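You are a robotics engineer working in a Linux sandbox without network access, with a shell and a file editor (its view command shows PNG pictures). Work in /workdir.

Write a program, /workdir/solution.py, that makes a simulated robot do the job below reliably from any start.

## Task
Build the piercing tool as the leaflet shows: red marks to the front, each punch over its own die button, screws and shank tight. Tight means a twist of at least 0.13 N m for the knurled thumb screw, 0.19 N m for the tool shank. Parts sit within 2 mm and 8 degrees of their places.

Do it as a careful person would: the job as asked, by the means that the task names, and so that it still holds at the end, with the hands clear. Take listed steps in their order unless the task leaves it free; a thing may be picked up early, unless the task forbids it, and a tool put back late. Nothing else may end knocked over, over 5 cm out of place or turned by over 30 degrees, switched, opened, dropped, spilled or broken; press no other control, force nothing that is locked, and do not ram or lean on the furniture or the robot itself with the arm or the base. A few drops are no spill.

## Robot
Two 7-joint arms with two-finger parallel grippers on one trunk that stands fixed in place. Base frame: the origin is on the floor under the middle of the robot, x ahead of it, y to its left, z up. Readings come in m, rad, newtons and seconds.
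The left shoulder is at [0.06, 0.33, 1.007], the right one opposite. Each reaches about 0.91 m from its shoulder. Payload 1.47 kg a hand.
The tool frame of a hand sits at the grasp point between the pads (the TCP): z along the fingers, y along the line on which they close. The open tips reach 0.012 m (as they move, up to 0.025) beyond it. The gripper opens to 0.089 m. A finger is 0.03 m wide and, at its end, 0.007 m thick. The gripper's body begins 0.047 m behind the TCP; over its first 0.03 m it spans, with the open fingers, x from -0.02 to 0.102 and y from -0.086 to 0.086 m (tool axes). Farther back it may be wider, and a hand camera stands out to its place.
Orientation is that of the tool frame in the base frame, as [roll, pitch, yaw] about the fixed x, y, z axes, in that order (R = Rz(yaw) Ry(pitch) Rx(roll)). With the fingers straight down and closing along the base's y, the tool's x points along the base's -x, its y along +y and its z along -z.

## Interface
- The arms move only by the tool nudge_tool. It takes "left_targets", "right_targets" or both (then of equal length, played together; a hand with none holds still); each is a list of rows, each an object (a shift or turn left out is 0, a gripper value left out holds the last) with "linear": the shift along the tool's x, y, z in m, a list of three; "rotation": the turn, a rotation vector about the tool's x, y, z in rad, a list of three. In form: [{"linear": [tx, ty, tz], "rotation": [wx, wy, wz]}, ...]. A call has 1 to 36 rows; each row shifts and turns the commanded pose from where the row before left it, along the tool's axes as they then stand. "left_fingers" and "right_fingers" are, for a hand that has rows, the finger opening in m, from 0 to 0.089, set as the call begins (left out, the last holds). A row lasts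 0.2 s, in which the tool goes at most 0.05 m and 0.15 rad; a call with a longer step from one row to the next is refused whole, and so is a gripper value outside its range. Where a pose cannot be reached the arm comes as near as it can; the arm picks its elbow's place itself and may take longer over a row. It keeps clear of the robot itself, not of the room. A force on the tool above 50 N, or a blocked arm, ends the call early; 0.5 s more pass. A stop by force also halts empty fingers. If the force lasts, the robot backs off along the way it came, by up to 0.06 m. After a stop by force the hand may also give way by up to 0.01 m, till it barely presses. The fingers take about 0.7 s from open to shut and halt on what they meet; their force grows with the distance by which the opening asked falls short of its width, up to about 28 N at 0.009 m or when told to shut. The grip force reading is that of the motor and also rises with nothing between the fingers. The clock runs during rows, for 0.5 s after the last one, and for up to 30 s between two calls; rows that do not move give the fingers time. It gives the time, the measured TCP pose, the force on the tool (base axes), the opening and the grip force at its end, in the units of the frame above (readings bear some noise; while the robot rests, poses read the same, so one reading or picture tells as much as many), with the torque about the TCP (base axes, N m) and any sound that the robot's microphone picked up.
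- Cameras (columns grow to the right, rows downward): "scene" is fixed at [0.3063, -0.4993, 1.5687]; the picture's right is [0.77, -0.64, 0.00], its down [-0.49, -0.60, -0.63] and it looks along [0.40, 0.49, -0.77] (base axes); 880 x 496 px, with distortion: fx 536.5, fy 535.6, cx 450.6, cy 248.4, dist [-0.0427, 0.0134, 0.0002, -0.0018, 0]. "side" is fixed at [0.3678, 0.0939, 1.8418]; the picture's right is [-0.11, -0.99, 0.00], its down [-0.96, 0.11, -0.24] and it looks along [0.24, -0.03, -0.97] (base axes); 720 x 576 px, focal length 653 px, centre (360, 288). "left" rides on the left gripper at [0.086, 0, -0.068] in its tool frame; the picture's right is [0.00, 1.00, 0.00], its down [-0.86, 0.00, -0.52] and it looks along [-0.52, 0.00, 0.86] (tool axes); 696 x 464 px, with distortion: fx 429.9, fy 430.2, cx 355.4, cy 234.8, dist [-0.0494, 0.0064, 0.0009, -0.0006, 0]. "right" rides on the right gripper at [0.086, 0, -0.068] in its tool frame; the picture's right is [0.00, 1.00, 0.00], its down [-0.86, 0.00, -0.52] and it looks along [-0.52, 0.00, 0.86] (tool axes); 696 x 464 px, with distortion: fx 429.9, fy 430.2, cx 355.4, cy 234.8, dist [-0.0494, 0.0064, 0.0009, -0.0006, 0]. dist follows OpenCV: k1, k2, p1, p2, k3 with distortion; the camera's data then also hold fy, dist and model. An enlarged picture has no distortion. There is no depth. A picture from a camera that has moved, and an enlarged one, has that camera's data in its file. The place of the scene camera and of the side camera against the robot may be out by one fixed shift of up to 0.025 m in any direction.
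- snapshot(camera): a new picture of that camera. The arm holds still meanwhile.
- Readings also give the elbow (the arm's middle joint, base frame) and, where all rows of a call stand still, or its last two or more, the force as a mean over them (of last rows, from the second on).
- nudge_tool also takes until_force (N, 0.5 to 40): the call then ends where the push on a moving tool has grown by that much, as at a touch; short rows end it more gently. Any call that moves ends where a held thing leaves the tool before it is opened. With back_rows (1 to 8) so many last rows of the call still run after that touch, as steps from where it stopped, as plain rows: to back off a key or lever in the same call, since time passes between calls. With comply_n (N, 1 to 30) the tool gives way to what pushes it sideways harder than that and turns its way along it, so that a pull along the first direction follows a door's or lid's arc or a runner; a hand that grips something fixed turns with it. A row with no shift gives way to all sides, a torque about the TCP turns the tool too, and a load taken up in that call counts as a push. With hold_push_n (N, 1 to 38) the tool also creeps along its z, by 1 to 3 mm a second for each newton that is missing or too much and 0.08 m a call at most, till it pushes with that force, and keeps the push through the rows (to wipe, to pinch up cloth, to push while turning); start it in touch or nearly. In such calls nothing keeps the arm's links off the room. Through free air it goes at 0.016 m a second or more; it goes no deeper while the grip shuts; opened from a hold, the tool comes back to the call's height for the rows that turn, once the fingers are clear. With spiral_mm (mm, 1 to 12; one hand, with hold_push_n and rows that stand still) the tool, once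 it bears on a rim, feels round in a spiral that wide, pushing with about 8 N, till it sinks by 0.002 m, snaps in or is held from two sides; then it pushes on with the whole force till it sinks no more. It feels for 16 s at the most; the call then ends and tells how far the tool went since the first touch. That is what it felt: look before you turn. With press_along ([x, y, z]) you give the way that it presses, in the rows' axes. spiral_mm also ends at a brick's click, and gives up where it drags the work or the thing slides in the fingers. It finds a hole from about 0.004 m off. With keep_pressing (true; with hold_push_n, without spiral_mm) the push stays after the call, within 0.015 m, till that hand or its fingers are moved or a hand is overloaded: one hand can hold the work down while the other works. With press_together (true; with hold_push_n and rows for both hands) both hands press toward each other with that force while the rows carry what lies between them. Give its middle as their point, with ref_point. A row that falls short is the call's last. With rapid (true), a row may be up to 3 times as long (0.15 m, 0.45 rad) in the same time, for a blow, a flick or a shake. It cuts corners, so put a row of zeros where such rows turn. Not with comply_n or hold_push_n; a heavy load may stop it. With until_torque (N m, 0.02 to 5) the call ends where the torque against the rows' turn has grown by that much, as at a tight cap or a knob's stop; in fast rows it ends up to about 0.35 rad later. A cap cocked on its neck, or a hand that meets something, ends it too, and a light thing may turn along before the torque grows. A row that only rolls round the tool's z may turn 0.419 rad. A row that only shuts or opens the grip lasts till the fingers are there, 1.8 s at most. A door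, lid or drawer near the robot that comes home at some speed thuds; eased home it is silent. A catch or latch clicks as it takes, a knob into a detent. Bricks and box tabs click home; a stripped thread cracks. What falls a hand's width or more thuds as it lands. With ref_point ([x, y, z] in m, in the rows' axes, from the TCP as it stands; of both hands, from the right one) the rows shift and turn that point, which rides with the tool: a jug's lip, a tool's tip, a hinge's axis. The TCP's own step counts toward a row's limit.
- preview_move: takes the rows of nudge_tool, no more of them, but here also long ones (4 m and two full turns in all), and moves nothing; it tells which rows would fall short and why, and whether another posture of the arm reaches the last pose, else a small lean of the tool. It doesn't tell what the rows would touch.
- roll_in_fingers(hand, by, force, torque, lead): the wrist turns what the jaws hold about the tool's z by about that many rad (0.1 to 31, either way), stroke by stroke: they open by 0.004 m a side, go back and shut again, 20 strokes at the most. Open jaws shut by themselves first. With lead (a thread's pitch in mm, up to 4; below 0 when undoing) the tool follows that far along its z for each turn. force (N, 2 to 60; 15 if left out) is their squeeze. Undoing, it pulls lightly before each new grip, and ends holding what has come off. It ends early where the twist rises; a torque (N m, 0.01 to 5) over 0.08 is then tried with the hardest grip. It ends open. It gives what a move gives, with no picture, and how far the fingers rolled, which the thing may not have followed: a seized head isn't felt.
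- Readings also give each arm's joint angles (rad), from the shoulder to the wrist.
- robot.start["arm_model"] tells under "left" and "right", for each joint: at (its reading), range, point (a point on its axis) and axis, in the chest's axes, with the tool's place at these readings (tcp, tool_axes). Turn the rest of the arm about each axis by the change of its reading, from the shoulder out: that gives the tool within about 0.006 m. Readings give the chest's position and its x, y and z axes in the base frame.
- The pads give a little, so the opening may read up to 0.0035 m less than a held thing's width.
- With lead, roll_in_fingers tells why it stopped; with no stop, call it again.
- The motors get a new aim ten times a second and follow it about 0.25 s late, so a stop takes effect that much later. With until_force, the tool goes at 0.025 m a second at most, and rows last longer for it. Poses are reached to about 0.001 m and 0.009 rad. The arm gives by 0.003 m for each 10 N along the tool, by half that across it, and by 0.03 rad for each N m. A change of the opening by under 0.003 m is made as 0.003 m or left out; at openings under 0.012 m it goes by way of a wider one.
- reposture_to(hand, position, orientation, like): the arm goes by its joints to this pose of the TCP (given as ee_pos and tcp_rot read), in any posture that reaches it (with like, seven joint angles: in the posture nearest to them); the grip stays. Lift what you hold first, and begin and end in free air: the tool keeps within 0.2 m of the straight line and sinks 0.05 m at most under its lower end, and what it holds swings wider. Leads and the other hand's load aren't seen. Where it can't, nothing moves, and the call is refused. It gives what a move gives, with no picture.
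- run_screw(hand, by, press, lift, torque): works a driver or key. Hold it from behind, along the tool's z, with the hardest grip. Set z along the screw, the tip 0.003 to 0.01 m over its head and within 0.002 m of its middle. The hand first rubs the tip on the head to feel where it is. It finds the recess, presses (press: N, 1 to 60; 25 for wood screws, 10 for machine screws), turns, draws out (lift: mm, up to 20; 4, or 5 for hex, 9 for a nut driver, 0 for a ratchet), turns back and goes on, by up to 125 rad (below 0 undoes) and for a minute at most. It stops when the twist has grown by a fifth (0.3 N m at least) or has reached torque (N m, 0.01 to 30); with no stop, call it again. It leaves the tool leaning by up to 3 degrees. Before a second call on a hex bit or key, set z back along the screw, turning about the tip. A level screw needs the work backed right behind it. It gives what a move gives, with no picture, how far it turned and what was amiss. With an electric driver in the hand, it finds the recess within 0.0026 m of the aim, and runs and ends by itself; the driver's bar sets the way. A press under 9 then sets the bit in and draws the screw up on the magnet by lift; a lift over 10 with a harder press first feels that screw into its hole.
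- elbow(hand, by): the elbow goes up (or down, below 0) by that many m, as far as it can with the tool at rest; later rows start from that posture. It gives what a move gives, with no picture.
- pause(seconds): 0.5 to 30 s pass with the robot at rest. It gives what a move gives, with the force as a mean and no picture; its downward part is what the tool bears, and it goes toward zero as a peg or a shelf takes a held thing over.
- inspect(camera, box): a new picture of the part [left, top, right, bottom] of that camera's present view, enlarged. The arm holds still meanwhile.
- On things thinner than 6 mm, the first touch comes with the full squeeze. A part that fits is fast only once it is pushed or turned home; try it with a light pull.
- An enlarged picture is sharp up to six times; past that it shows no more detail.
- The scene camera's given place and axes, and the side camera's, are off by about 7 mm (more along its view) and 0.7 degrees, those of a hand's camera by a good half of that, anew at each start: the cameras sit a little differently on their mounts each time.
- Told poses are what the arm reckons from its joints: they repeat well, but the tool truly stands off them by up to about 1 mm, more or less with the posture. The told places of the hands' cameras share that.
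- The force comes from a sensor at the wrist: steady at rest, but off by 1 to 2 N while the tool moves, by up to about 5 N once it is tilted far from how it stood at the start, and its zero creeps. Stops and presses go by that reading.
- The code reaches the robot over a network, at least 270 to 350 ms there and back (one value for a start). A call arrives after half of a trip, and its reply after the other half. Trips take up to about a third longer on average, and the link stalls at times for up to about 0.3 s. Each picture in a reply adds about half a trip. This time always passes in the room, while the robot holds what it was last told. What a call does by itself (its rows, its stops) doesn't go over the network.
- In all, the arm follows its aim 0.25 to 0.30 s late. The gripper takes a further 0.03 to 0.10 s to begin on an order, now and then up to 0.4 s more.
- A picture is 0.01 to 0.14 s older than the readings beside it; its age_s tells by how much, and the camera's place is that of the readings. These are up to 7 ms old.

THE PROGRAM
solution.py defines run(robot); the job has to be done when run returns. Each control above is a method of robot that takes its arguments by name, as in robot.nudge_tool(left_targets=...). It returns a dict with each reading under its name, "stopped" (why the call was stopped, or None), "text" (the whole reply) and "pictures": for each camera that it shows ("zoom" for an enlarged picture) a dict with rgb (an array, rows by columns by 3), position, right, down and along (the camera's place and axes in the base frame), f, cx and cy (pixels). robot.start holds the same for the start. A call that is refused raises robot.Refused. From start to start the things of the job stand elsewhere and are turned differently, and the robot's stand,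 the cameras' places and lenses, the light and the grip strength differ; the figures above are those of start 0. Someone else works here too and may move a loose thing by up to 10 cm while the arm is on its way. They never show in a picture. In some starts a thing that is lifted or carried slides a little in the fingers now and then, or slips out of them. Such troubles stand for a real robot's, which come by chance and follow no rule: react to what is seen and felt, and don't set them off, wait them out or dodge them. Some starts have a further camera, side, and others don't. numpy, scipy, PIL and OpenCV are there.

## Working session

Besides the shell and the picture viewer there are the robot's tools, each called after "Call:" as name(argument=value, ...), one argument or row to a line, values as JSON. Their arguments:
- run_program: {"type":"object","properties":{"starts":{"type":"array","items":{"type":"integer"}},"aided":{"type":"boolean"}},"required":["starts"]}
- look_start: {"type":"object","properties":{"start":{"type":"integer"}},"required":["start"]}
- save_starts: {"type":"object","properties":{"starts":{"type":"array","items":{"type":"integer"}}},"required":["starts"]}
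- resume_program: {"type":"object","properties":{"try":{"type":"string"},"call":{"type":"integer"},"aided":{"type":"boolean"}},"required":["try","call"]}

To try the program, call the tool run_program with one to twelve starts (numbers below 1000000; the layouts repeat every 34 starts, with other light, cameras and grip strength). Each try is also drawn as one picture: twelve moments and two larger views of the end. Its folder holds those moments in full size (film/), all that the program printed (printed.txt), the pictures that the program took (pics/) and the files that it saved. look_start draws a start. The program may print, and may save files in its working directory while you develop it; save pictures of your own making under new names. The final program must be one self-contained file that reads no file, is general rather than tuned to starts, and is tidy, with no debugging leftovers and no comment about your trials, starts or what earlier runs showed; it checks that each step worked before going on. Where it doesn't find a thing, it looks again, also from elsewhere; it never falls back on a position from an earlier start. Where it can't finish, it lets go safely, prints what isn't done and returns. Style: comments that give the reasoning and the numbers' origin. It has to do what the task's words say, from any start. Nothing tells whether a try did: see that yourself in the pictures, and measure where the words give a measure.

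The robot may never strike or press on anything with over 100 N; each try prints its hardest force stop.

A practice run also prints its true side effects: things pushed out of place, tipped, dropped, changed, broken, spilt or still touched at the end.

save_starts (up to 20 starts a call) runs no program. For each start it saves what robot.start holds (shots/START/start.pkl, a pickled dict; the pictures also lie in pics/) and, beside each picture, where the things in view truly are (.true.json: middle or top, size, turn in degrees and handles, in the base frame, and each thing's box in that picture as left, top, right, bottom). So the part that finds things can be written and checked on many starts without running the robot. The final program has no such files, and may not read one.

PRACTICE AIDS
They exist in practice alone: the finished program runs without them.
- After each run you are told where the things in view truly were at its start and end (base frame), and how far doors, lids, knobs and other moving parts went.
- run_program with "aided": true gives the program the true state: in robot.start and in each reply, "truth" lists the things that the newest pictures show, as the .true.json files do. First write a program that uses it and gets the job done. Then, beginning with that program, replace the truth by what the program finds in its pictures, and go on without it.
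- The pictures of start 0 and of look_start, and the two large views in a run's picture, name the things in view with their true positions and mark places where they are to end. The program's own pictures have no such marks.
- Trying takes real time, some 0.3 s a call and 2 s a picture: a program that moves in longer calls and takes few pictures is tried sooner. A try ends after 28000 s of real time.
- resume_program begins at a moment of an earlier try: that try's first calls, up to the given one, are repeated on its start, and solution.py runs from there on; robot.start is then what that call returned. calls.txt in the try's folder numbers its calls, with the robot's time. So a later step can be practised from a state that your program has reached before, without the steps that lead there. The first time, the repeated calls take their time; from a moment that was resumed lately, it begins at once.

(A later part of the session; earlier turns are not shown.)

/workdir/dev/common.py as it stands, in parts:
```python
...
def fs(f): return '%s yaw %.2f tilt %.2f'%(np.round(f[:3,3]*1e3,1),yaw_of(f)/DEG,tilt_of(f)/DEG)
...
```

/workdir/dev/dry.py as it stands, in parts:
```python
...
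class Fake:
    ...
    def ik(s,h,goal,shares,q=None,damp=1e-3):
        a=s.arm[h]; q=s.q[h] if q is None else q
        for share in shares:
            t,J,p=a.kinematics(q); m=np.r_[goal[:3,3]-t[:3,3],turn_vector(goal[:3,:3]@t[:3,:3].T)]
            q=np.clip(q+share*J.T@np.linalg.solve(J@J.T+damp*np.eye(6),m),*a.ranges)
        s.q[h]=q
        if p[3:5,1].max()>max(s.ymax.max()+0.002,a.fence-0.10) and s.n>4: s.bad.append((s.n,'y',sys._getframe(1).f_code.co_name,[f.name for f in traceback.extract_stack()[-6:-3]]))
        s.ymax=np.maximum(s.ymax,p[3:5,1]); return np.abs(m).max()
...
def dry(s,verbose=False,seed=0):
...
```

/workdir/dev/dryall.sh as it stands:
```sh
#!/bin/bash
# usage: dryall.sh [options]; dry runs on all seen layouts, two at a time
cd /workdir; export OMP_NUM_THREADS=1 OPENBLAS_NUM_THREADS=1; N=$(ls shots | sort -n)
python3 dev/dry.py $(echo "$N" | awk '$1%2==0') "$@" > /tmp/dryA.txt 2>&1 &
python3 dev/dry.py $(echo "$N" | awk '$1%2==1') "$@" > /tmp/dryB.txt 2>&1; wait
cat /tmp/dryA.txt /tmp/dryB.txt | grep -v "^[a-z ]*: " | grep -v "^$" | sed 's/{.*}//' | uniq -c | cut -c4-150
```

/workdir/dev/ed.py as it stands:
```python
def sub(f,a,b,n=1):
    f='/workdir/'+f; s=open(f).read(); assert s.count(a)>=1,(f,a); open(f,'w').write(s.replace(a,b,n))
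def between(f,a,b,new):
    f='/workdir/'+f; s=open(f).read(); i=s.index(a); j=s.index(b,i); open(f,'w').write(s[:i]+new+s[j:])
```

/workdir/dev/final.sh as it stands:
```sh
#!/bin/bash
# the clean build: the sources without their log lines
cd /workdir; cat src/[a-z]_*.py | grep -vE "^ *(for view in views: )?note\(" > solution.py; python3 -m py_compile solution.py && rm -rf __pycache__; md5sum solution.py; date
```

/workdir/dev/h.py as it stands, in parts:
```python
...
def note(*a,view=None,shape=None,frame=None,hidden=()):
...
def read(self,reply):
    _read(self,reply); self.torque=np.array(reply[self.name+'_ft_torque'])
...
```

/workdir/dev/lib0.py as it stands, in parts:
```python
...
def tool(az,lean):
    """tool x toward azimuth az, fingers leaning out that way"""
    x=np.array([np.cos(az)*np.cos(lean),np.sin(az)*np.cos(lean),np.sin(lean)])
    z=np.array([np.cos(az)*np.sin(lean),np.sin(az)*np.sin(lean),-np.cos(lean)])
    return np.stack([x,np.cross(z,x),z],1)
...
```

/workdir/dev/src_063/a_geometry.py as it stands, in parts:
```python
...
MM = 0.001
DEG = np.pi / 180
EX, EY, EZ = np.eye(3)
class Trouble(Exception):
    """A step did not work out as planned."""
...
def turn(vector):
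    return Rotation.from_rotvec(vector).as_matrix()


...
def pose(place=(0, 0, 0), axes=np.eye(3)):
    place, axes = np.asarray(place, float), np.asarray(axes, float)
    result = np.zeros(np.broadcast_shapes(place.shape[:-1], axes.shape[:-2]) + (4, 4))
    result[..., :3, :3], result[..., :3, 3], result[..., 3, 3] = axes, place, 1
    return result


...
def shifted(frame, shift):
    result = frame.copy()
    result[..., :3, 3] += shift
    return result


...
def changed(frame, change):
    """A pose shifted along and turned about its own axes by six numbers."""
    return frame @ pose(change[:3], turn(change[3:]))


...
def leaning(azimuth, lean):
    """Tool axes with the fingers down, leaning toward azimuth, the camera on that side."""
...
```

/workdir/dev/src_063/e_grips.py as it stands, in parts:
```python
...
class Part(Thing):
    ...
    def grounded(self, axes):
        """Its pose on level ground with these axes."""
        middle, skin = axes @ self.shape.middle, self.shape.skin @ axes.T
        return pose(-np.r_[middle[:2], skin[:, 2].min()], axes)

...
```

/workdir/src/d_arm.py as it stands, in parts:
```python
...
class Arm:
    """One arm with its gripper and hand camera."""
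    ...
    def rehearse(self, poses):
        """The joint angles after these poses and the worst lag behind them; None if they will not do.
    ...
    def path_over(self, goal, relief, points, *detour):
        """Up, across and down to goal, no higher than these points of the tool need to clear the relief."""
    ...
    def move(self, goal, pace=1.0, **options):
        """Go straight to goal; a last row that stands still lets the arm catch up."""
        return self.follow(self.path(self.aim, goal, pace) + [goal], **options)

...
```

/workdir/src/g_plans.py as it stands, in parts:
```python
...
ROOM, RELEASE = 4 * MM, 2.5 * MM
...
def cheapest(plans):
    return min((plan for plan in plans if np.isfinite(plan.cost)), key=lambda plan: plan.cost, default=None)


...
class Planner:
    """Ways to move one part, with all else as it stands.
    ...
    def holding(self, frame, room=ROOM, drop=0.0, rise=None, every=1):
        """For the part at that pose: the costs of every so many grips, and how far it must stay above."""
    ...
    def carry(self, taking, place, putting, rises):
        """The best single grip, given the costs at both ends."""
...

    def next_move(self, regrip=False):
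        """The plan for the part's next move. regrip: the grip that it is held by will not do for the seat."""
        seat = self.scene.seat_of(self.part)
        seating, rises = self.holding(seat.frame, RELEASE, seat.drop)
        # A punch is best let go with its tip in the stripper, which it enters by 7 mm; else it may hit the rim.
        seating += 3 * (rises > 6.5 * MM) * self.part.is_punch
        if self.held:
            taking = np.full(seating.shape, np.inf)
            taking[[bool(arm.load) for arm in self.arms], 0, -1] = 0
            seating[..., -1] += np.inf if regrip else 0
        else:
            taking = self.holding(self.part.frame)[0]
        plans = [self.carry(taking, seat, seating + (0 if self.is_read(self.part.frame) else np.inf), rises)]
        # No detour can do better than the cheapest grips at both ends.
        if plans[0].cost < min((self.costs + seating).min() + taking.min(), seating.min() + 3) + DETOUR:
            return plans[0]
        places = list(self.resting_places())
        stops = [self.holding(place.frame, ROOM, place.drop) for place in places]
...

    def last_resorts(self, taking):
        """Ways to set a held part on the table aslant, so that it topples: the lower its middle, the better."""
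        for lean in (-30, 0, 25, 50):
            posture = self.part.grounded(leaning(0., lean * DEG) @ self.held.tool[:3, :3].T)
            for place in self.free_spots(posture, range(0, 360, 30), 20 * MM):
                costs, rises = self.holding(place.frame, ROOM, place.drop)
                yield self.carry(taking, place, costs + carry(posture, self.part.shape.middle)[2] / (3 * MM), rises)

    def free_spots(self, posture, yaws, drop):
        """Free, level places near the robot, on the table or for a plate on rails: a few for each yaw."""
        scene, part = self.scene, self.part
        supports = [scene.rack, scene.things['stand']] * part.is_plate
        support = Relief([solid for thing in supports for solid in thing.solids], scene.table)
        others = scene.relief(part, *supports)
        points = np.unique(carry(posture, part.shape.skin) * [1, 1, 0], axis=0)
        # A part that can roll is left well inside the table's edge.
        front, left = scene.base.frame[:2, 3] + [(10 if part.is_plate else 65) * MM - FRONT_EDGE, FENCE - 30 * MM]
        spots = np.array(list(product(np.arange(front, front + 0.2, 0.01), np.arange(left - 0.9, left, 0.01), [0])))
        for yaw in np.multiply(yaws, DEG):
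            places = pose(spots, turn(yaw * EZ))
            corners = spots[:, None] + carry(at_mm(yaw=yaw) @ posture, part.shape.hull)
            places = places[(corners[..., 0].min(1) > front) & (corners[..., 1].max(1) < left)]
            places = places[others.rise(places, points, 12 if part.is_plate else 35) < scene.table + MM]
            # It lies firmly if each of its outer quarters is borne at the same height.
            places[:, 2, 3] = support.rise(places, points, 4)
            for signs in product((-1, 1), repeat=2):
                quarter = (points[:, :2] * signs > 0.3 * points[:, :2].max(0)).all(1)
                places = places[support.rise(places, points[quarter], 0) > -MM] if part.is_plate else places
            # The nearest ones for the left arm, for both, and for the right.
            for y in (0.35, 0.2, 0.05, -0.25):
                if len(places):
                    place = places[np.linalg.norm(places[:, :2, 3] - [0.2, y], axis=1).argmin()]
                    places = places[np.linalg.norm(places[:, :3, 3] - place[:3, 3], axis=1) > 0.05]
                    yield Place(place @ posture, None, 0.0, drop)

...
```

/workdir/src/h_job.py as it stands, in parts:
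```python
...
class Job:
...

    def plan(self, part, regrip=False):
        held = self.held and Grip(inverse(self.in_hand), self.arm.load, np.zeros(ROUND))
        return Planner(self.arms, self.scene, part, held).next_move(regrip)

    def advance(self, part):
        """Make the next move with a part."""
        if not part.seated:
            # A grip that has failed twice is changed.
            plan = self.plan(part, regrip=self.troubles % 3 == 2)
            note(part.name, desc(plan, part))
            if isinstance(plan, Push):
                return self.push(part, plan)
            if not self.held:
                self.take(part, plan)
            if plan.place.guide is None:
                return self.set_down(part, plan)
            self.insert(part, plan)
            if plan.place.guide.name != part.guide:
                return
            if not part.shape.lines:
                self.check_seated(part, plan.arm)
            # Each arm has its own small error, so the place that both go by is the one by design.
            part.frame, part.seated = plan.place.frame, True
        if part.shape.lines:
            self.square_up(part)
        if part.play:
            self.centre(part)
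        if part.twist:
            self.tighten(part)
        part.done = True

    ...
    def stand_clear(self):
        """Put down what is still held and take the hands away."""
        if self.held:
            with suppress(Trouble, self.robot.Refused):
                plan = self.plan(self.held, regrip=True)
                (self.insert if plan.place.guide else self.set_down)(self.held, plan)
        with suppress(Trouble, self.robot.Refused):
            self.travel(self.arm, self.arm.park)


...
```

```bash
cd /workdir && cat > /tmp/ed1.py <<'EOF'
exec(open('/workdir/dev/ed.py').read())
sub('src/g_plans.py','''    def next_move(self, regrip=False):
        """The plan for the part's next move. regrip: the grip that it is held by will not do for the seat."""''','''    def next_move(self, distrust):
        """The plan for the part's next move. distrust: the cost of going to the seat by the grip that it is held by."""''')
sub('src/g_plans.py','''            seating[..., -1] += np.inf if regrip else 0''','''            seating[..., -1] += distrust''')
sub('src/h_job.py','''    def plan(self, part, regrip=False):''','''    def plan(self, part, distrust):''')
sub('src/h_job.py','''.next_move(regrip)''','''.next_move(distrust)''')
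sub('src/h_job.py','''            # A grip that has failed twice is changed.
            plan = self.plan(part, regrip=self.troubles % 3 == 2)''','''            # A grip that has failed twice is changed if there is a good place for that, and later in any case.
            plan = self.plan(part, {2: 200, 5: np.inf}.get(self.troubles, 0))''')
sub('src/h_job.py','''self.plan(self.held, regrip=True)''','''self.plan(self.held, np.inf)''')
EOF
python3 /tmp/ed1.py; grep -n "regrip\|next_move" src/* dev/dry.py dev/h.py dev/e5.py; cat dev/h.py; cat dev/e5.py; cat dev/build.sh
```

```text
src/g_plans.py:113:    def next_move(self, distrust):
src/h_job.py:580:        return Planner(self.arms, self.scene, part, held).next_move(distrust)


# ---- development harness
import pickle,time,base64,zlib,traceback
np.set_printoptions(precision=2,suppress=True,linewidth=200)
def fs(f): return 'None' if f is None else '%s yaw %.2f tilt %.2f'%(np.round(f[:3,3]*1e3,1),yaw_of(f)/DEG,tilt_of(f)/DEG)
def ds(a,b):
    d=difference(a,b); return '%s %s'%(np.round(d[:3]*1e3,2),np.round(d[3:]/DEG,2))
def desc(c,part):
    if c is None: return 'none'
    g=c.tool; take=part.frame@g; push=isinstance(c,Push); goal=c.end if push else c.place.frame; put=shifted(take,c.way[-1]) if push else goal@g; w=0 if push else c.width
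    return ('FETCH ' if isinstance(c,Fetch) else '')+'%s %.1f %s az%.0f l%.0f at %s w%.0f d%.1f spare %.0f %.0f tw %.0f %.0f to %s y%.0f'%('PUSH' if push else '',c.cost,c.arm.name[0],np.arctan2(g[0,1],-g[1,1])/DEG,np.arcsin(np.clip(g[2,0],-1,1))/DEG,np.round((g@[0,0,tip_reach(w),1])[:3]*1e3).astype(int),w*1e3,0 if push else c.drop*1e3,c.arm.spare_reach(take)*1e3,c.arm.spare_reach(put)*1e3,c.arm.twist(take)/DEG,c.arm.twist(put)/DEG,np.round(goal[:3,3]*1e3).astype(int),wrap(yaw_of(goal)/DEG+90,360))
class Proxy:
    def __init__(s,robot,n=0): s.r=robot; s.n=n; s.start=robot.start; s.Refused=robot.Refused; s.last=robot.start; s.truth={}
    def __getattr__(s,k):
        f=getattr(s.r,k)
        def call(**kw):
            s.n+=1; r=f(**kw); s.last=r
            h=kw.get('hand') or ('left' if 'left_targets' in kw else 'right' if 'right_targets' in kw else None)
            if h:
                t=' | '.join(l for l in r['text'].split('\n') if not l.startswith(('left_','right_','time','chest','truth')) and 'joints allow' not in l)[:260]
                print(s.n,r['time'],k[:5],h[0],len(kw.get(h+'_targets',[])),{a:b for a,b in kw.items() if not a.endswith('targets') and a not in('position','orientation','like','hand')},np.round(np.array(r[h+'_ee_pos'])*1e3,1),np.array(r[h+'_joint angles']),'F',np.array(r[h+'_wrist_force']),'T',np.array(r[h+'_ft_torque']),'gap',r[h+'_finger_gap'],t,file=TRACE,flush=True)
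            for t in r.get('truth') or []: s.truth[t['name']]=t
            return r
        return call
DEV={}; TRACE=open('trace.txt','w')
LOG=open('log.txt','w')
def note(*a,view=None,shape=None,frame=None,hidden=()):
    r=DEV['r']; print(r.n,*a,file=LOG,flush=True)
    if view is not None:
        im=view.rgb[...,::-1].astype(np.uint8).copy()
        if shape is not None:
            pts,ac,f,w,_=measure_edges(view,shape,frame,0.3*MM,list(hidden)+view.fingers)
            for p,ww in zip(view.project(pts),w):
                cv2.circle(im,(int(p[0]*16),int(p[1]*16)),16,(0,int(255*min(1,ww*2)),int(255*max(0,1-ww*2))),-1,cv2.LINE_AA,4)
        cv2.putText(im,'%d %s'%(r.n,a[0]),(4,18),0,0.6,(0,255,255),2)
        cv2.imwrite('n%04d_%s.jpg'%(r.n,a[0].split()[0]),im)
def snapshot_state(job):
    st={'things':{n:{k:v for k,v in vars(t).items() if k not in ('shape','grips','side_grips','thread','name','seat','guide','entry','drop','turns','twist','leading','stands','rests','reversible','lies','play','is_punch')} for n,t in job.scene.things.items()},
        'scene':{k:v for k,v in vars(job.scene).items() if k not in('things','parts','base','rack')},
        'arms':[{k:v for k,v in vars(a).items() if k not in('robot','wide_view')} for a in job.arms],
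        'pics':[{'f':a.wide_view.focal[0],'fy':a.wide_view.focal[1],'cx':a.wide_view.centre[0]+.5,'cy':a.wide_view.centre[1]+.5,'dist':a.wide_view.lens} for a in job.arms],
        'rack_seat':job.scene.rack.seat,'job':{k:v for k,v in vars(job).items() if k not in('robot','scene','arms','left','right','held','arm') and not callable(v)},'arm':job.arm.name,
        'held':job.held and job.held.name,'n':job.robot.n}
    pickle.dump(st,open('state_%04d.pkl'%job.robot.n,'wb'))
def make_job(robot):
    if 'STATE' not in globals():
        DEV['r']=Proxy(robot); return Job(DEV['r'])
    st=pickle.loads(zlib.decompress(base64.b64decode(STATE))); r=DEV['r']=Proxy(robot,st['n'])
    job=Job.__new__(Job); job.robot=r; job.scene=Scene(); vars(job.scene).update(st['scene']); vars(job).update(st['job'])
    for n,d in st['things'].items(): vars(job.scene.things[n]).update({k:v for k,v in d.items() if k not in ("rests","stands")})
    job.arms=[]; job.pushed=st['job'].get('pushed',False); job.scene.rack.seat=st.get('rack_seat',job.scene.rack.frame)
    for d,p in zip(st['arms'],st['pics']):
        a=Arm.__new__(Arm); a.bias=np.zeros(6); a.shift=np.zeros(3); a.load=None; a.offsets={}; a.tried=[]; vars(a).update(d); a.robot=r; p['rgb']=np.zeros((a.size[1],a.size[0],3)); a.wide_view=View(p,a.tool,a.mount,a.gap); job.arms.append(a)
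    job.arms.sort(key=lambda a:a.side); job.right,job.left=job.arms
    for a in job.arms:
        if 'fence' not in vars(a): a.fence=0.55
    job.arm=job.left if st.get('arm')=='left' else job.right; job.troubles=0; job.held=job.scene.things.get(st['held']); return job
_look=globals().get("_look",Arm.look)
VIEWS=[]
def look(self,*a,**k):
    v=_look(self,*a,**k)
    VIEWS.append(dict(n=self.robot.n,arm=self.name,tool=v.tool,mount=self.mount.copy(),told=self.told_mount,gap=v.gap,in_hand=DEV['job'].in_hand if 'job' in DEV else None,held=DEV['job'].held and DEV['job'].held.name,focal=v.focal,centre=v.centre,lens=v.lens,
        things={n:None if t.frame is None else t.frame.copy() for n,t in DEV['job'].scene.things.items()} if 'job' in DEV else None))
    return v
Arm.look=look
def guarded(body):
    def run(robot):
        job=DEV['job']=make_job(robot)
        try: body(job)
        except Exception: note(traceback.format_exc()); print(traceback.format_exc()[-600:])
        pickle.dump(VIEWS,open('views.pkl','wb')); note('END')
    return run
CHAOS={'arm':False,'rng':np.random.default_rng(1)}
_follow=globals().get("_follow",Arm.follow)
def follow(self,poses,fingers=None,**o):
    if CHAOS['arm'] and self.load and len(poses)>4 and not o and CHAOS['rng'].random()<(0.8 if len(poses)>11 else 1):
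        CHAOS['arm']=False; k=int(CHAOS['rng'].integers(1,len(poses)-2)); load=self.load
        _follow(self,poses[:k]); self.load=None
        _follow(self,poses[k:k+2],fingers=max(load+8*MM,0.013)); note('DROP at',k,len(poses),fs(self.tool))
        self.load=load; return _follow(self,[self.aim],fingers=0)
    return _follow(self,poses,fingers,**o)
Arm.follow=follow
def truth_note(job,name):
    t=job.robot.truth.get(name.replace('left ','').replace('right ','')) or job.robot.truth.get(name)
    note('truth',name,t and (t['centre'],t['yaw'],t['tilt']))
_find=globals().get("_find",Job.find)
def find(self,part):
    try: _find(self,part)
    finally:
        key=part.name.replace('left ','').replace('right ','')
        note('  truth',[(np.round(np.array(t['centre'])*1e3,1).tolist(),t['yaw'],t['tilt']) for n,t in self.robot.truth.items() if key in n],'mid',None if part.frame is None else np.round(part.middle*1e3,1),None if part.frame is None else part.frame[:3,2])
Job.find=find
_read=globals().get("_read",Arm.read)
def read(self,reply):
    _read(self,reply); self.torque=np.array(reply[self.name+'_ft_torque'])
Arm.read=read
@guarded
def run(job):
    if job.scene.base.frame is None:
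        job.survey()
        for th in job.scene.things.values():
            if th.name not in TRAY_PLACES: note(th.name,fs(th.frame))
        for a in job.arms: note(a.name,ds(a.told_mount,a.mount),a.shift*1e3)
    for part in job.scene.parts:
        if part.done: continue
        snapshot_state(job)
        if not job.fit_part(part): break
    snapshot_state(job)
    if job.pushed and job.scene.parts[-1].done: job.put_rack_back()
    job.stand_clear(); print('undone',[p.name for p in job.scene.parts if not p.done][:2])
#!/bin/bash
# usage: build.sh [extra files]; concatenates the sources into solution.py
cd /workdir; cat src/[a-z]_*.py "$@" > solution.py; python3 -m py_compile solution.py && rm -rf __pycache__; date
```

```bash
cd /workdir && timeout 575 dev/dryall.sh slide2
```

```text
   1 0 done t 1255  ymax [-0.13 -0.15] [] cpu 26
   1 2 done t 1208  ymax [-0.11 -0.13] [] cpu 25
   1 4 done t 1273  ymax [-0.16 -0.19] [] cpu 23
   1 6 done t 1330  ymax [-0.11 -0.17] [] cpu 32
   1 8 done t 1289  ymax [-0.22 -0.2 ] [] cpu 29
   1 10 done t 1376  ymax [-0.2  -0.14] [(66, 'right', np.float64(0.4386)), (67, 'right', np.float64(0.5251))] cpu 33
   1     round die button the right hand did not get where it should (None) ('right dowel pin', -1, 6)
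   1 12 done t 1164  ymax [-0.11 -0.14] [] cpu 26
   1 14 done t 1337  ymax [-0.11 -0.13] [] cpu 36
   1 16 done t 1392  ymax [-0.11 -0.16] [] cpu 38
   1     toppled right dowel pin from 46
   1     toppled oblong punch from 67
   1 18 done t 1351  ymax [-0.11 -0.12] [] cpu 30
   1 20 done t 1337  ymax [-0.14 -0.14] [] cpu 31
   1 1 done t 1169  ymax [-0.11 -0.15] [] cpu 20
   1 3 done t 1168  ymax [-0.13 -0.12] [] cpu 22
   1 5 done t 1272  ymax [-0.14 -0.15] [] cpu 29
   1 7 done t 1295  ymax [-0.12 -0.18] [] cpu 28
   1 9 done t 1206  ymax [-0.13 -0.16] [] cpu 27
   1 11 done t 1340  ymax [-0.15 -0.15] [] cpu 38
   1 13 done t 1231  ymax [-0.22 -0.2 ] [] cpu 20
   1 15 done t 1254  ymax [-0.12 -0.16] [] cpu 28
   1 17 done t 1293  ymax [-0.15 -0.17] [] cpu 27
   1 19 done t 1472  ymax [-0.11 -0.12] [] cpu 42
   1 21 done t 1274  ymax [-0.14 -0.13] [] cpu 30
```

```bash
cd /workdir && cat > dev/m92.py <<'EOF'
import sys; sys.argv=['x','slide2']
exec(open('/workdir/dev/dry.py').read().split("if __name__")[0])
orig=Fake.nudge_tool
def nt(s,**k):
    h='left' if 'left_targets' in k else 'right'; q0=s.q[h].copy(); c0=s.cmd[h].copy(); r=orig(s,**k)
    if h=='right' and s.n>=20 and s.n<=67: print(s.n,len(k[h+'_targets']),q0,s.q[h],fs(s.cmd[h]),[f.name for f in traceback.extract_stack()[-7:-2]])
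    if s.n==66:
        q=q0; c=c0; s2=s.q[h]
        for row in k[h+'_targets']:
            c=c@pose(row['linear'],turn(row['rotation'])); m=s.ik(h,c,(0.2,0.4,0.7,1,1,1),q,damp=5e-4); q=s.q[h]; print('   ',q,round(m,4),fs(c))
        s.q[h]=s2
    if s.n>67: raise SystemExit
    return r
Fake.nudge_tool=nt
dry(10)
EOF
OMP_NUM_THREADS=1 timeout 500 python3 dev/m92.py 2>&1 | grep -v "^[a-z ]*: " | cut -c1-250 | tail -50
```

```text
60 16 [ 0.25 -0.64 -0.2   2.46 -0.16  1.05  0.13] [ 2.13 -0.55 -1.88  2.56  0.2  -0.27 -0.9 ] [ 558.5 -172.5  859.8] yaw 41.00 tilt 135.00 ['take', 'grasp', 'reach_for', 'travel', 'follow']
61 1 [ 2.13 -0.55 -1.88  2.56  0.2  -0.27 -0.9 ] [ 2.13 -0.55 -1.88  2.56  0.2  -0.27 -0.9 ] [ 558.5 -172.5  859.8] yaw 41.00 tilt 135.00 ['take', 'grasp', 'reach_for', 'set_fingers', 'follow']
62 5 [ 2.13 -0.55 -1.88  2.56  0.2  -0.27 -0.9 ] [ 2.28 -0.67 -2.05  2.54  0.18 -0.39 -0.97] [ 558.5 -172.5  816.8] yaw 41.00 tilt 135.00 ['take', 'grasp', 'reach_for', 'move', 'follow']
63 3 [ 2.28 -0.67 -2.05  2.54  0.18 -0.39 -0.97] [ 2.33 -0.74 -2.1   2.53  0.17 -0.44 -1.  ] [ 558.5 -172.5  797.5] yaw 41.00 tilt 135.00 ['take2', 'take', 'grasp', 'reach_for', 'follow']
64 1 [ 2.33 -0.74 -2.1   2.53  0.17 -0.44 -1.  ] [ 2.33 -0.74 -2.1   2.53  0.17 -0.44 -1.  ] [ 558.5 -172.5  797.5] yaw 41.00 tilt 135.00 ['take2', 'take', 'grasp', 'set_fingers', 'follow']
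65 2 [ 2.33 -0.74 -2.1   2.53  0.17 -0.44 -1.  ] [ 2.26 -0.66 -2.03  2.55  0.18 -0.37 -0.96] [ 558.5 -172.5  822.5] yaw 41.00 tilt 135.00 ['take2', 'take', 'lift', 'move', 'follow']
66 28 [ 2.26 -0.66 -2.03  2.55  0.18 -0.37 -0.96] [ 3.05 -1.35 -1.66  0.9   1.44 -0.93 -2.63] [703.1 116.6 887.9] yaw 40.00 tilt 135.00 ['fit_part', 'advance', 'insert', 'travel', 'follow']
    [ 2.23 -0.63 -1.99  2.55  0.19 -0.35 -0.94] 0.0 [ 558.5 -172.5  833. ] yaw 41.00 tilt 135.00
    [ 2.16 -0.57 -1.91  2.56  0.19 -0.29 -0.91] 0.0 [ 558.5 -172.5  854. ] yaw 41.00 tilt 135.00
    [ 2.06 -0.51 -1.81  2.56  0.2  -0.23 -0.88] 0.0 [ 558.5 -172.5  875.1] yaw 41.00 tilt 135.00
    [ 2.01 -0.49 -1.75  2.56  0.2  -0.2  -0.86] 0.0 [ 558.5 -172.5  885.6] yaw 41.00 tilt 135.00
    [ 2.01 -0.47 -1.74  2.57  0.2  -0.21 -0.86] 0.0 [ 554.4 -170.9  885.8] yaw 41.78 tilt 135.21
    [ 2.   -0.43 -1.71  2.6   0.21 -0.24 -0.84] 0.0 [ 546.2 -167.7  886. ] yaw 43.32 tilt 135.59
    [ 1.99 -0.38 -1.67  2.64  0.23 -0.27 -0.82] 0.0 [ 534.8 -163.   886.2] yaw 45.39 tilt 136.03
    [ 1.99 -0.32 -1.63  2.68  0.25 -0.3  -0.8 ] 0.0 [ 524.3 -157.8  886.2] yaw 47.30 tilt 136.36
    [ 1.98 -0.27 -1.59  2.7   0.27 -0.33 -0.78] 0.0 [ 515.  -152.   886.2] yaw 49.00 tilt 136.59
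    [ 1.99 -0.21 -1.55  2.72  0.29 -0.35 -0.76] 0.0 [ 507.3 -145.4  886.2] yaw 50.47 tilt 136.73
    [ 2.01 -0.16 -1.54  2.73  0.32 -0.36 -0.73] 0.0 [ 501.5 -138.   886.2] yaw 51.69 tilt 136.79
    [ 2.07 -0.12 -1.56  2.73  0.34 -0.37 -0.71] 0.0002 [ 497.8 -129.4  886.2] yaw 52.67 tilt 136.80
    [ 2.22 -0.07 -1.67  2.72  0.36 -0.36 -0.68] 0.0011 [ 496.6 -119.7  886.2] yaw 53.40 tilt 136.78
    [ 2.5  -0.07 -1.89  2.69  0.5  -0.36 -0.77] 0.0029 [ 498.  -108.7  886.2] yaw 53.87 tilt 136.75
    [ 2.8  -0.14 -2.11  2.61  0.75 -0.4  -1.  ] 0.0004 [502.1 -96.3 886.2] yaw 54.08 tilt 136.73
    [ 2.95 -0.18 -2.21  2.54  0.9  -0.41 -1.13] 0.0 [508.9 -82.6 886.2] yaw 54.04 tilt 136.72
    [ 3.05 -0.24 -2.29  2.45  1.02 -0.43 -1.24] 0.0116 [518.6 -67.5 886.2] yaw 53.74 tilt 136.72
    [ 3.05 -0.31 -2.28  2.35  1.15 -0.45 -1.39] 0.0482 [530.9 -51.1 886.2] yaw 53.19 tilt 136.72
    [ 3.05 -0.41 -2.25  2.23  1.27 -0.49 -1.55] 0.0536 [545.8 -33.5 886.2] yaw 52.38 tilt 136.72
    [ 3.05 -0.52 -2.21  2.09  1.36 -0.54 -1.7 ] 0.053 [563.2 -14.6 886.2] yaw 51.31 tilt 136.70
    [ 3.05 -0.65 -2.16  1.94  1.43 -0.59 -1.85] 0.0564 [582.7   5.3 886.2] yaw 49.99 tilt 136.63
    [ 3.05 -0.78 -2.11  1.77  1.49 -0.65 -2.  ] 0.0689 [604.1  26.1 886.2] yaw 48.42 tilt 136.50
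    [ 3.05 -0.93 -2.04  1.58  1.52 -0.72 -2.15] 0.0948 [627.1  47.8 886.2] yaw 46.62 tilt 136.28
    [ 3.05 -1.07 -1.96  1.36  1.54 -0.78 -2.31] 0.1396 [651.3  70.  886.2] yaw 44.61 tilt 135.96
    [ 3.05 -1.2  -1.86  1.14  1.54 -0.84 -2.46] 0.2071 [676.4  92.6 886.2] yaw 42.43 tilt 135.55
    [ 3.05 -1.28 -1.78  0.99  1.52 -0.87 -2.56] 0.267 [694.2 108.6 886.8] yaw 40.82 tilt 135.19
    [ 3.05 -1.31 -1.73  0.91  1.5  -0.9  -2.62] 0.2966 [703.1 116.6 887.9] yaw 40.00 tilt 135.00
    [ 3.05 -1.33 -1.69  0.9   1.48 -0.91 -2.62] 0.2931 [703.1 116.6 887.9] yaw 40.00 tilt 135.00
67 10 [ 3.05 -1.35 -1.66  0.9   1.44 -0.93 -2.63] [ 3.05 -1.36 -1.61  1.05  1.34 -0.97 -2.51] [580.  295.7 888.3] yaw 56.13 tilt 135.01 ['advance', 'insert', 'travel', 'move', 'follow']
```

```bash
cd /workdir && cat > dev/e24.py <<'EOF'
FORCE={'left dowel pin':0,'square punch':0,'right thumb screw':0,'die plate':0}
_insert=Job.insert
def insert(self,part,plan):
    if FORCE.get(part.name)==0:
        FORCE[part.name]=1; raise Trouble('forced')
    return _insert(self,part,plan)
Job.insert=insert
_nm=Planner.next_move
def next_move(self,distrust):
    if FORCE.get(self.part.name)==1 and self.held:
        FORCE[self.part.name]=2
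        taking=np.full((2,)+self.costs.shape,np.inf); taking[[bool(a.load) for a in self.arms],0,-1]=0
        plan=cheapest(list(self.last_resorts(taking))); note('LAST',fs(plan.place.frame)); return plan
    return _nm(self,distrust)
Planner.next_move=next_move
EOF
dev/build.sh dev/h.py dev/e24.py dev/e5.py
```

```text
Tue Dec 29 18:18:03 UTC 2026
```

Call:
run_program(
  starts=[54],
  aided=true,
)

```text
start 54: the program ran to its end; ended at 2136 s after 970 calls; force stops 0; side effects: none; picture: runs/065_start54/film.png
truly, at the start (base frame, m): packing plate middle [0.569, 0.393, 0.761], turned -94.0 degrees; die plate middle [0.654, 0.386, 0.764], turned -94.0 degrees; stripper plate middle [0.74, 0.38, 0.764], turned -94.0 degrees; punch holder middle [0.909, 0.359, 0.767], turned -1.0 degrees; backing plate middle [0.571, -0.015, 0.762], turned -53.0 degrees; round die button middle [0.577, -0.211, 0.77], turned -91.0 degrees; round punch middle [0.636, -0.212, 0.772], turned -91.0 degrees; square die button middle [0.576, -0.261, 0.77], turned -91.0 degrees; square punch middle [0.635, -0.262, 0.772], turned -91.0 degrees; oblong die button middle [0.576, -0.311, 0.77], turned -91.0 degrees; oblong punch middle [0.635, -0.312, 0.772], turned -91.0 degrees; triangular die button middle [0.575, -0.361, 0.77], turned -91.0 degrees; triangular punch middle [0.634, -0.362, 0.772], turned -91.0 degrees; dowel pin middle [0.691, -0.213, 0.769], turned -91.0 degrees; die spring middle [0.751, -0.213, 0.792], turned -91.0 degrees; dowel pin middle [0.69, -0.263, 0.769], turned -91.0 degrees
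truly, at the end (base frame, m): packing plate middle [0.711, 0.03, 0.765], turned -90.0 degrees; die plate middle [0.711, 0.03, 0.774], turned -90.0 degrees; stripper plate middle [0.712, 0.03, 0.787], turned -90.0 degrees; punch holder middle [0.711, 0.03, 0.835], turned -90.0 degrees; backing plate middle [0.711, 0.03, 0.842], turned -90.0 degrees; round die button middle [0.712, 0.073, 0.774], turned -88.0 degrees; round punch middle [0.711, 0.073, 0.812], turned -92.0 degrees; square die button middle [0.712, 0.05, 0.774], turned -90.0 degrees; square punch middle [0.711, 0.05, 0.812], turned -88.0 degrees; oblong die button middle [0.712, 0.01, 0.774], turned -87.0 degrees; oblong punch middle [0.711, 0.01, 0.812], turned -90.0 degrees; triangular die button middle [0.712, -0.013, 0.774], turned -90.0 degrees; triangular punch middle [0.711, -0.013, 0.812], turned -91.0 degrees; dowel pin middle [0.692, 0.061, 0.774], turned 169.0 degrees; die spring middle [0.712, 0.108, 0.79], turned -90.0 degrees; dowel pin middle [0.73, -0.019, 0.774], turned -92.0 degrees
left dowel pin: forced
die plate: forced
right thumb screw: forced
square punch: forced
undone []
```

```bash
cd /workdir && grep -E "TROUBLE|PUSH|FETCH|found|no route|Traceback|across|mapped|slid|END|LAST|set down|truth" runs/065_start54/log.txt | cut -c1-190
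```

```text
47 TROUBLE left dowel pin forced
48 LAST [ 555.8 -120.7  741. ] yaw -133.03 tilt 50.23
52 set down [-1.39  2.56  0.4 ] [-0.23  0.34  0.03] [ 2.3 -1.7  5.4] None
74 found 0.58 [ 594.  -141.6  743. ] yaw 165.23 tilt 90.12
74   truth [([690.0, -263.0, 769.0], -91.0, 0)] mid [ 573.5 -130.1  742.9] [-0.87  0.49 -0.  ]
91 across [-12.16  -0.     1.6 ] [-0.01 15.   -0.02] 0.0 0
150 TROUBLE die plate forced
151 LAST [555.3 290.3 749. ] yaw 0.03 tilt 10.02
155 set down [ 1.49 -0.18 -2.04] [ 0.18 -0.69  0.03] [ 0.7 -0.3  1.6] None
166 found 0.88 [556.9 289.7 738.7] yaw -0.19 tilt 0.82
166   truth [([557.0, 290.0, 746.0], 0.0, 0)] mid [556.9 289.8 745.2] [0.   0.01 1.  ]
491 TROUBLE right thumb screw forced
492 LAST [ 555.5 -120.5  741. ] yaw -127.04 tilt 45.06
497 set down [-0.55  2.35 -0.9 ] [-0.18  0.09  0.37] [ 2.  -1.4  3.9] None
509 found 0.79 [ 612.2 -156.3  790.9] yaw 179.64 tilt 179.79
509   truth [] mid [ 612.2 -156.2  764.9] [-0.  0. -1.]
523 set down [0.5  2.2  0.41] [-0.07 -0.04  0.16] [-0.1 -0.2  1.5] None
537 found 0.67 [588.1 148.7 746.9] yaw 34.90 tilt 88.13
537   truth [] mid [610.5 161.9 747.7] [0.86 0.51 0.03]
553 across [-1.57  0.71  0.82] [ 0.28  1.63 -0.  ] 0.59 18
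744 TROUBLE square punch forced
745 LAST [558.6 222.5 741.7] yaw -124.45 tilt 80.08
750 set down [-3.56 -1.91  0.58] [ 0.13 -0.08  0.03] [ 2.1  1.5 -0.2] None
761 found 0.76 [555.7 223.3 743. ] yaw -74.67 tilt 85.10
761   truth [([568.0, 200.0, 746.0], -62.0, 85)] mid [567.9 200.4 745.3] [ 0.47 -0.88  0.09]
780 across [-1.67  0.74  0.71] [ 0.08  0.38 -0.01] 0.79 71
970 END
```

View /workdir/runs/065_start54/film.png

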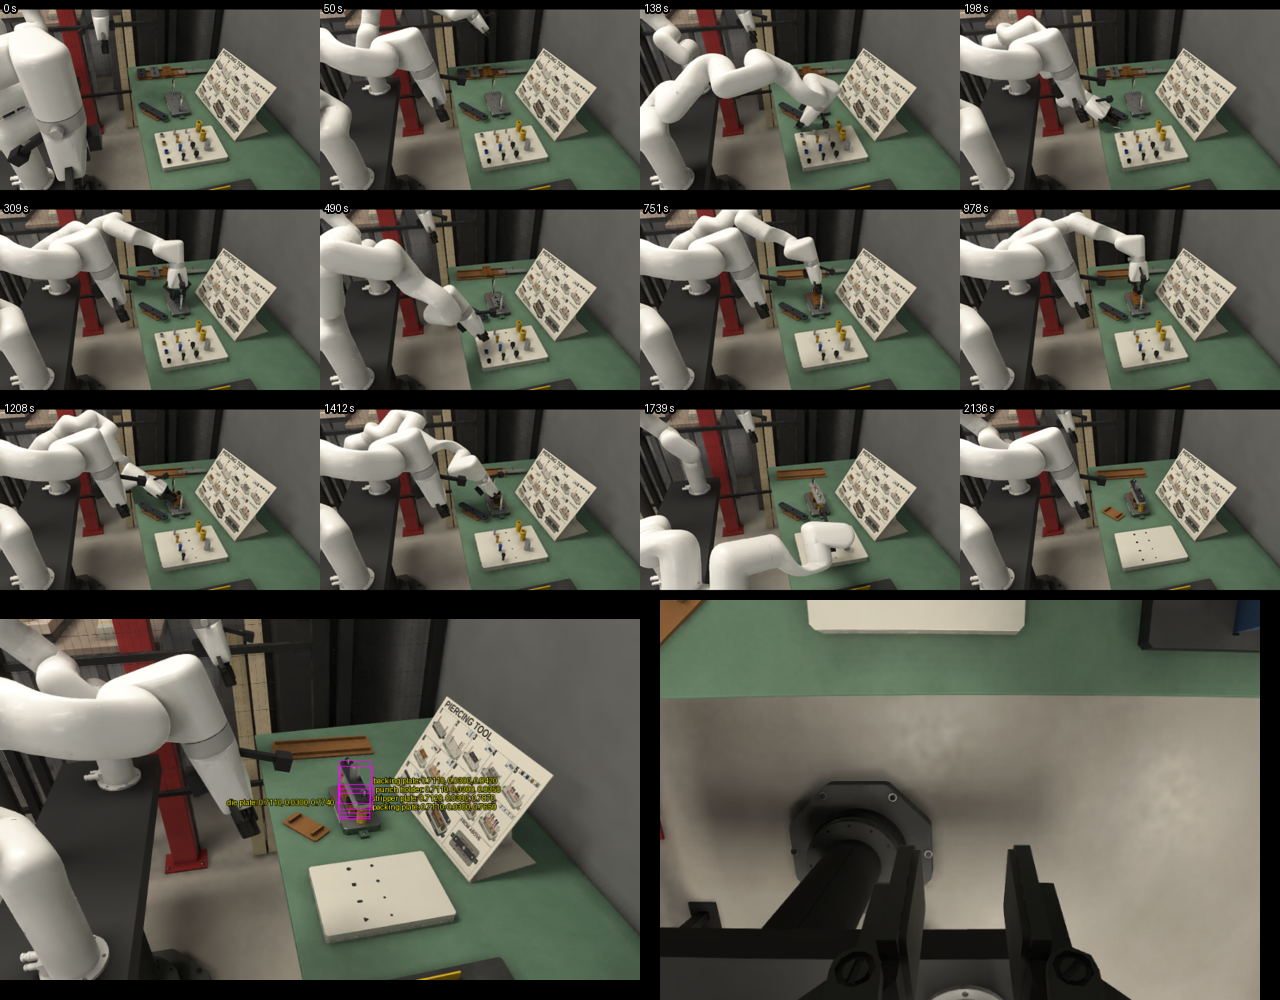

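```bash
cd /workdir && cat > /tmp/ed1.py <<'EOF'
exec(open('/workdir/dev/ed.py').read())
between('src/g_plans.py','''    def last_resorts(self, taking):''','''    def free_spots(self''','''    def last_resorts(self, taking):
        """Ways to set a held part on the table aslant, so that it topples: best from low down, away from the edge."""
        for lean in (-30, 0, 25, 50):
            posture = self.part.grounded(leaning(0., lean * DEG) @ self.held.tool[:3, :3].T)
            for place in self.free_spots(posture, range(0, 360, 30), 20 * MM):
                costs, rises = self.holding(place.frame, ROOM, place.drop)
                fall = carry(posture, self.part.shape.middle)[2] / (3 * MM) + 5 * (place.frame[0, 2] < 0)
                yield self.carry(taking, place, costs + fall, rises)

''')
sub('src/g_plans.py','''"""The plan for the part's next move. distrust: the cost of going to the seat by the grip that it is held by."""''','''"""The plan for the part's next move. distrust: the cost of seating it by the grip that it is held by."""''')
EOF
python3 /tmp/ed1.py; timeout 575 dev/dryall.sh slide3
```

```text
   1 0 done t 1220  ymax [-0.12 -0.15] [] cpu 31
   1 2 done t 1364  ymax [-0.11 -0.13] [] cpu 35
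   1 4 done t 1128  ymax [-0.16 -0.27] [] cpu 18
   1 6 done t 1340  ymax [-0.11 -0.16] [] cpu 32
   1 8 done t 1450  ymax [-0.23 -0.19] [] cpu 38
   1 10 done t 1320  ymax [-0.18 -0.15] [(89, 'right', np.float64(0.4387)), (90, 'right', np.float64(0.5247))] cpu 31
   1     round die button the right hand did not get where it should (None) ('die plate', 0, 0)
   1 12 done t 1136  ymax [-0.13 -0.14] [] cpu 28
   1 14 done t 1234  ymax [-0.12 -0.14] [] cpu 30
   1 16 done t 1274  ymax [-0.16 -0.16] [] cpu 29
   1 18 done t 1172  ymax [-0.11 -0.12] [] cpu 27
   1 20 done t 1348  ymax [-0.13 -0.14] [] cpu 28
   1 1 done t 1435  ymax [-0.13 -0.15] [] cpu 34
   1 3 done t 1324  ymax [-0.12 -0.12] [] cpu 32
   1     toppled right dowel pin from 47
   1 5 done t 1193  ymax [-0.11 -0.14] [] cpu 25
   1 7 done t 1377  ymax [-0.11 -0.18] [] cpu 34
   1 9 done t 1321  ymax [-0.12 -0.14] [] cpu 33
   1 11 done t 1232  ymax [-0.17 -0.15] [] cpu 35
   1 13 done t 1373  ymax [-0.19 -0.2 ] [] cpu 32
   1 15 done t 1468  ymax [-0.15 -0.16] [] cpu 40
   1 17 done t 1227  ymax [-0.13 -0.17] [] cpu 23
   1 19 done t 1346  ymax [-0.11 -0.12] [] cpu 35
   1 21 done t 1228  ymax [-0.14 -0.13] [] cpu 27
```

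```bash
cd /workdir && timeout 575 dev/dryall.sh | grep -E "done|FAILED|TROUBLE|no route|Trace" | cut -c1-100; dev/final.sh; python3 dev/lint.py; awk 'length>120' solution.py | head; wc -l solution.py
```

```text
   1 0 done t 1069  ymax [-0.13 -0.15] [] cpu 21
   1 2 done t 1041  ymax [-0.12 -0.13] [] cpu 20
   1 4 done t 991  ymax [-0.16 -0.27] [] cpu 12
   1 6 done t 1000  ymax [-0.11 -0.17] [] cpu 18
   1 8 done t 1143  ymax [-0.24 -0.2 ] [] cpu 23
   1     no route [ 2.4  -0.7  -2.1   2.4   0.18 -0.27 -1.  ] [703.1 166.6 887.9] yaw 40.00 tilt 135
   1 10 done t 1096  ymax [-0.19 -0.14] [] cpu 22
   1 12 done t 988  ymax [-0.12 -0.14] [] cpu 18
   1 14 done t 991  ymax [-0.12 -0.13] [] cpu 16
   1 16 done t 1009  ymax [-0.15 -0.16] [] cpu 17
   1 18 done t 1023  ymax [-0.11 -0.12] [] cpu 21
   1     no route [ 0.97  0.72 -0.24  1.47  0.04  0.73  0.52] [ 420.  330. 1040.] yaw 0.00 tilt 165.
   1 20 done t 987  ymax [-0.11 -0.15] [] cpu 14
   1 1 done t 1011  ymax [-0.15 -0.16] [] cpu 17
   1 3 done t 985  ymax [-0.12 -0.12] [] cpu 15
   1 5 done t 984  ymax [-0.11 -0.14] [] cpu 15
   1 7 done t 998  ymax [-0.11 -0.17] [] cpu 15
   1 9 done t 1070  ymax [-0.13 -0.16] [] cpu 22
   1 11 done t 1075  ymax [-0.17 -0.15] [] cpu 24
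   1 13 done t 1032  ymax [-0.22 -0.2 ] [] cpu 15
   1 15 done t 1022  ymax [-0.15 -0.16] [] cpu 17
   1 17 done t 982  ymax [-0.13 -0.17] [] cpu 14
   1 19 done t 1096  ymax [-0.11 -0.12] [] cpu 27
   1     no route [ 0.54  0.38 -0.24  1.95  0.12  0.82  0.5 ] [ 420.   329.8 1040. ] yaw 0.00 tilt 1
   1 21 done t 1043  ymax [-0.14 -0.13] [] cpu 21
32aa4447c8697ab9c76fc633347dfdf7  solution.py
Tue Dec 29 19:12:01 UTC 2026
undefined []
2466 solution.py
```

```bash
cd /workdir && cat > dev/m93.py <<'EOF'
import sys; sys.argv=['x','slide2']
exec(open('/workdir/dev/dry.py').read().split("if __name__")[0])
orig=Arm.route
def route(s,goal,relief,points,sink=0.0):
    if s.name=='right' and s.robot.n==65:
        for retreat,sway in product((0,0.06,0.14),np.array([0,-8,8,-16,16,-24,24,-34,34])*DEG):
            path=s.path_over(goal,relief,points,sway,retreat)+[goal]; r=s.rehearse(path+s.path(goal,shifted(goal,-EZ*sink)))
            if r:
                mid=[s.rehearse(path[:k]) for k in range(4,len(path),3)]
                print(retreat,round(sway/DEG),r); [print('     ',m and m[0]) for m in mid]
        raise SystemExit
    return orig(s,goal,relief,points,sink)
Arm.route=route
dry(10)
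EOF
OMP_NUM_THREADS=1 timeout 500 python3 dev/m93.py 2>&1 | grep -v "^[a-z ]*: " | cut -c1-250 | head -60
```

```text
0.14 -16 (array([ 0.44,  0.96,  0.18,  1.45, -0.3 , -0.03,  0.09]), np.float64(0.015980138920466347))
      [ 2.01 -0.49 -1.75  2.56  0.2  -0.2  -0.86]
      [ 1.99 -0.38 -1.67  2.64  0.23 -0.27 -0.82]
      [ 1.99 -0.21 -1.55  2.72  0.29 -0.35 -0.76]
      [ 2.21 -0.07 -1.67  2.72  0.35 -0.36 -0.68]
      None
      [ 1.11  0.27 -0.61  2.42 -0.26 -0.27  0.05]
      [ 0.68  0.43 -0.16  2.1  -0.36 -0.16  0.17]
      [ 0.43  0.7   0.16  1.67 -0.32  0.01  0.11]
0.14 -24 (array([ 0.5 ,  0.95,  0.14,  1.46,  0.06, -0.04, -0.22]), np.float64(0.004064101399707809))
      [ 2.01 -0.49 -1.75  2.56  0.2  -0.2  -0.86]
      [ 2.03 -0.33 -1.69  2.65  0.24 -0.29 -0.82]
      [ 2.11 -0.11 -1.63  2.72  0.33 -0.37 -0.75]
      [ 1.93  0.12 -1.37  2.72  0.27 -0.36 -0.54]
      [ 1.77  0.25 -1.16  2.62  0.24 -0.31 -0.41]
      [ 1.41  0.33 -0.81  2.42  0.12 -0.23 -0.26]
      [ 0.9   0.44 -0.32  2.11  0.03 -0.14 -0.16]
      [ 0.56  0.69  0.05  1.68  0.05  0.   -0.19]
0.14 -34 (array([ 0.58,  0.94,  0.09,  1.44,  0.47, -0.02, -0.57]), np.float64(0.0072783821593731535))
      [ 2.01 -0.49 -1.75  2.56  0.2  -0.2  -0.86]
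      [ 2.08 -0.28 -1.73  2.65  0.26 -0.3  -0.82]
      None
      [ 1.98  0.29 -1.32  2.7   0.48 -0.35 -0.66]
      [ 1.93  0.44 -1.21  2.59  0.51 -0.27 -0.59]
      [ 1.67  0.48 -0.99  2.39  0.46 -0.19 -0.51]
      [ 1.17  0.51 -0.54  2.09  0.4  -0.11 -0.46]
      [ 0.72  0.69 -0.09  1.66  0.44  0.03 -0.5 ]
```

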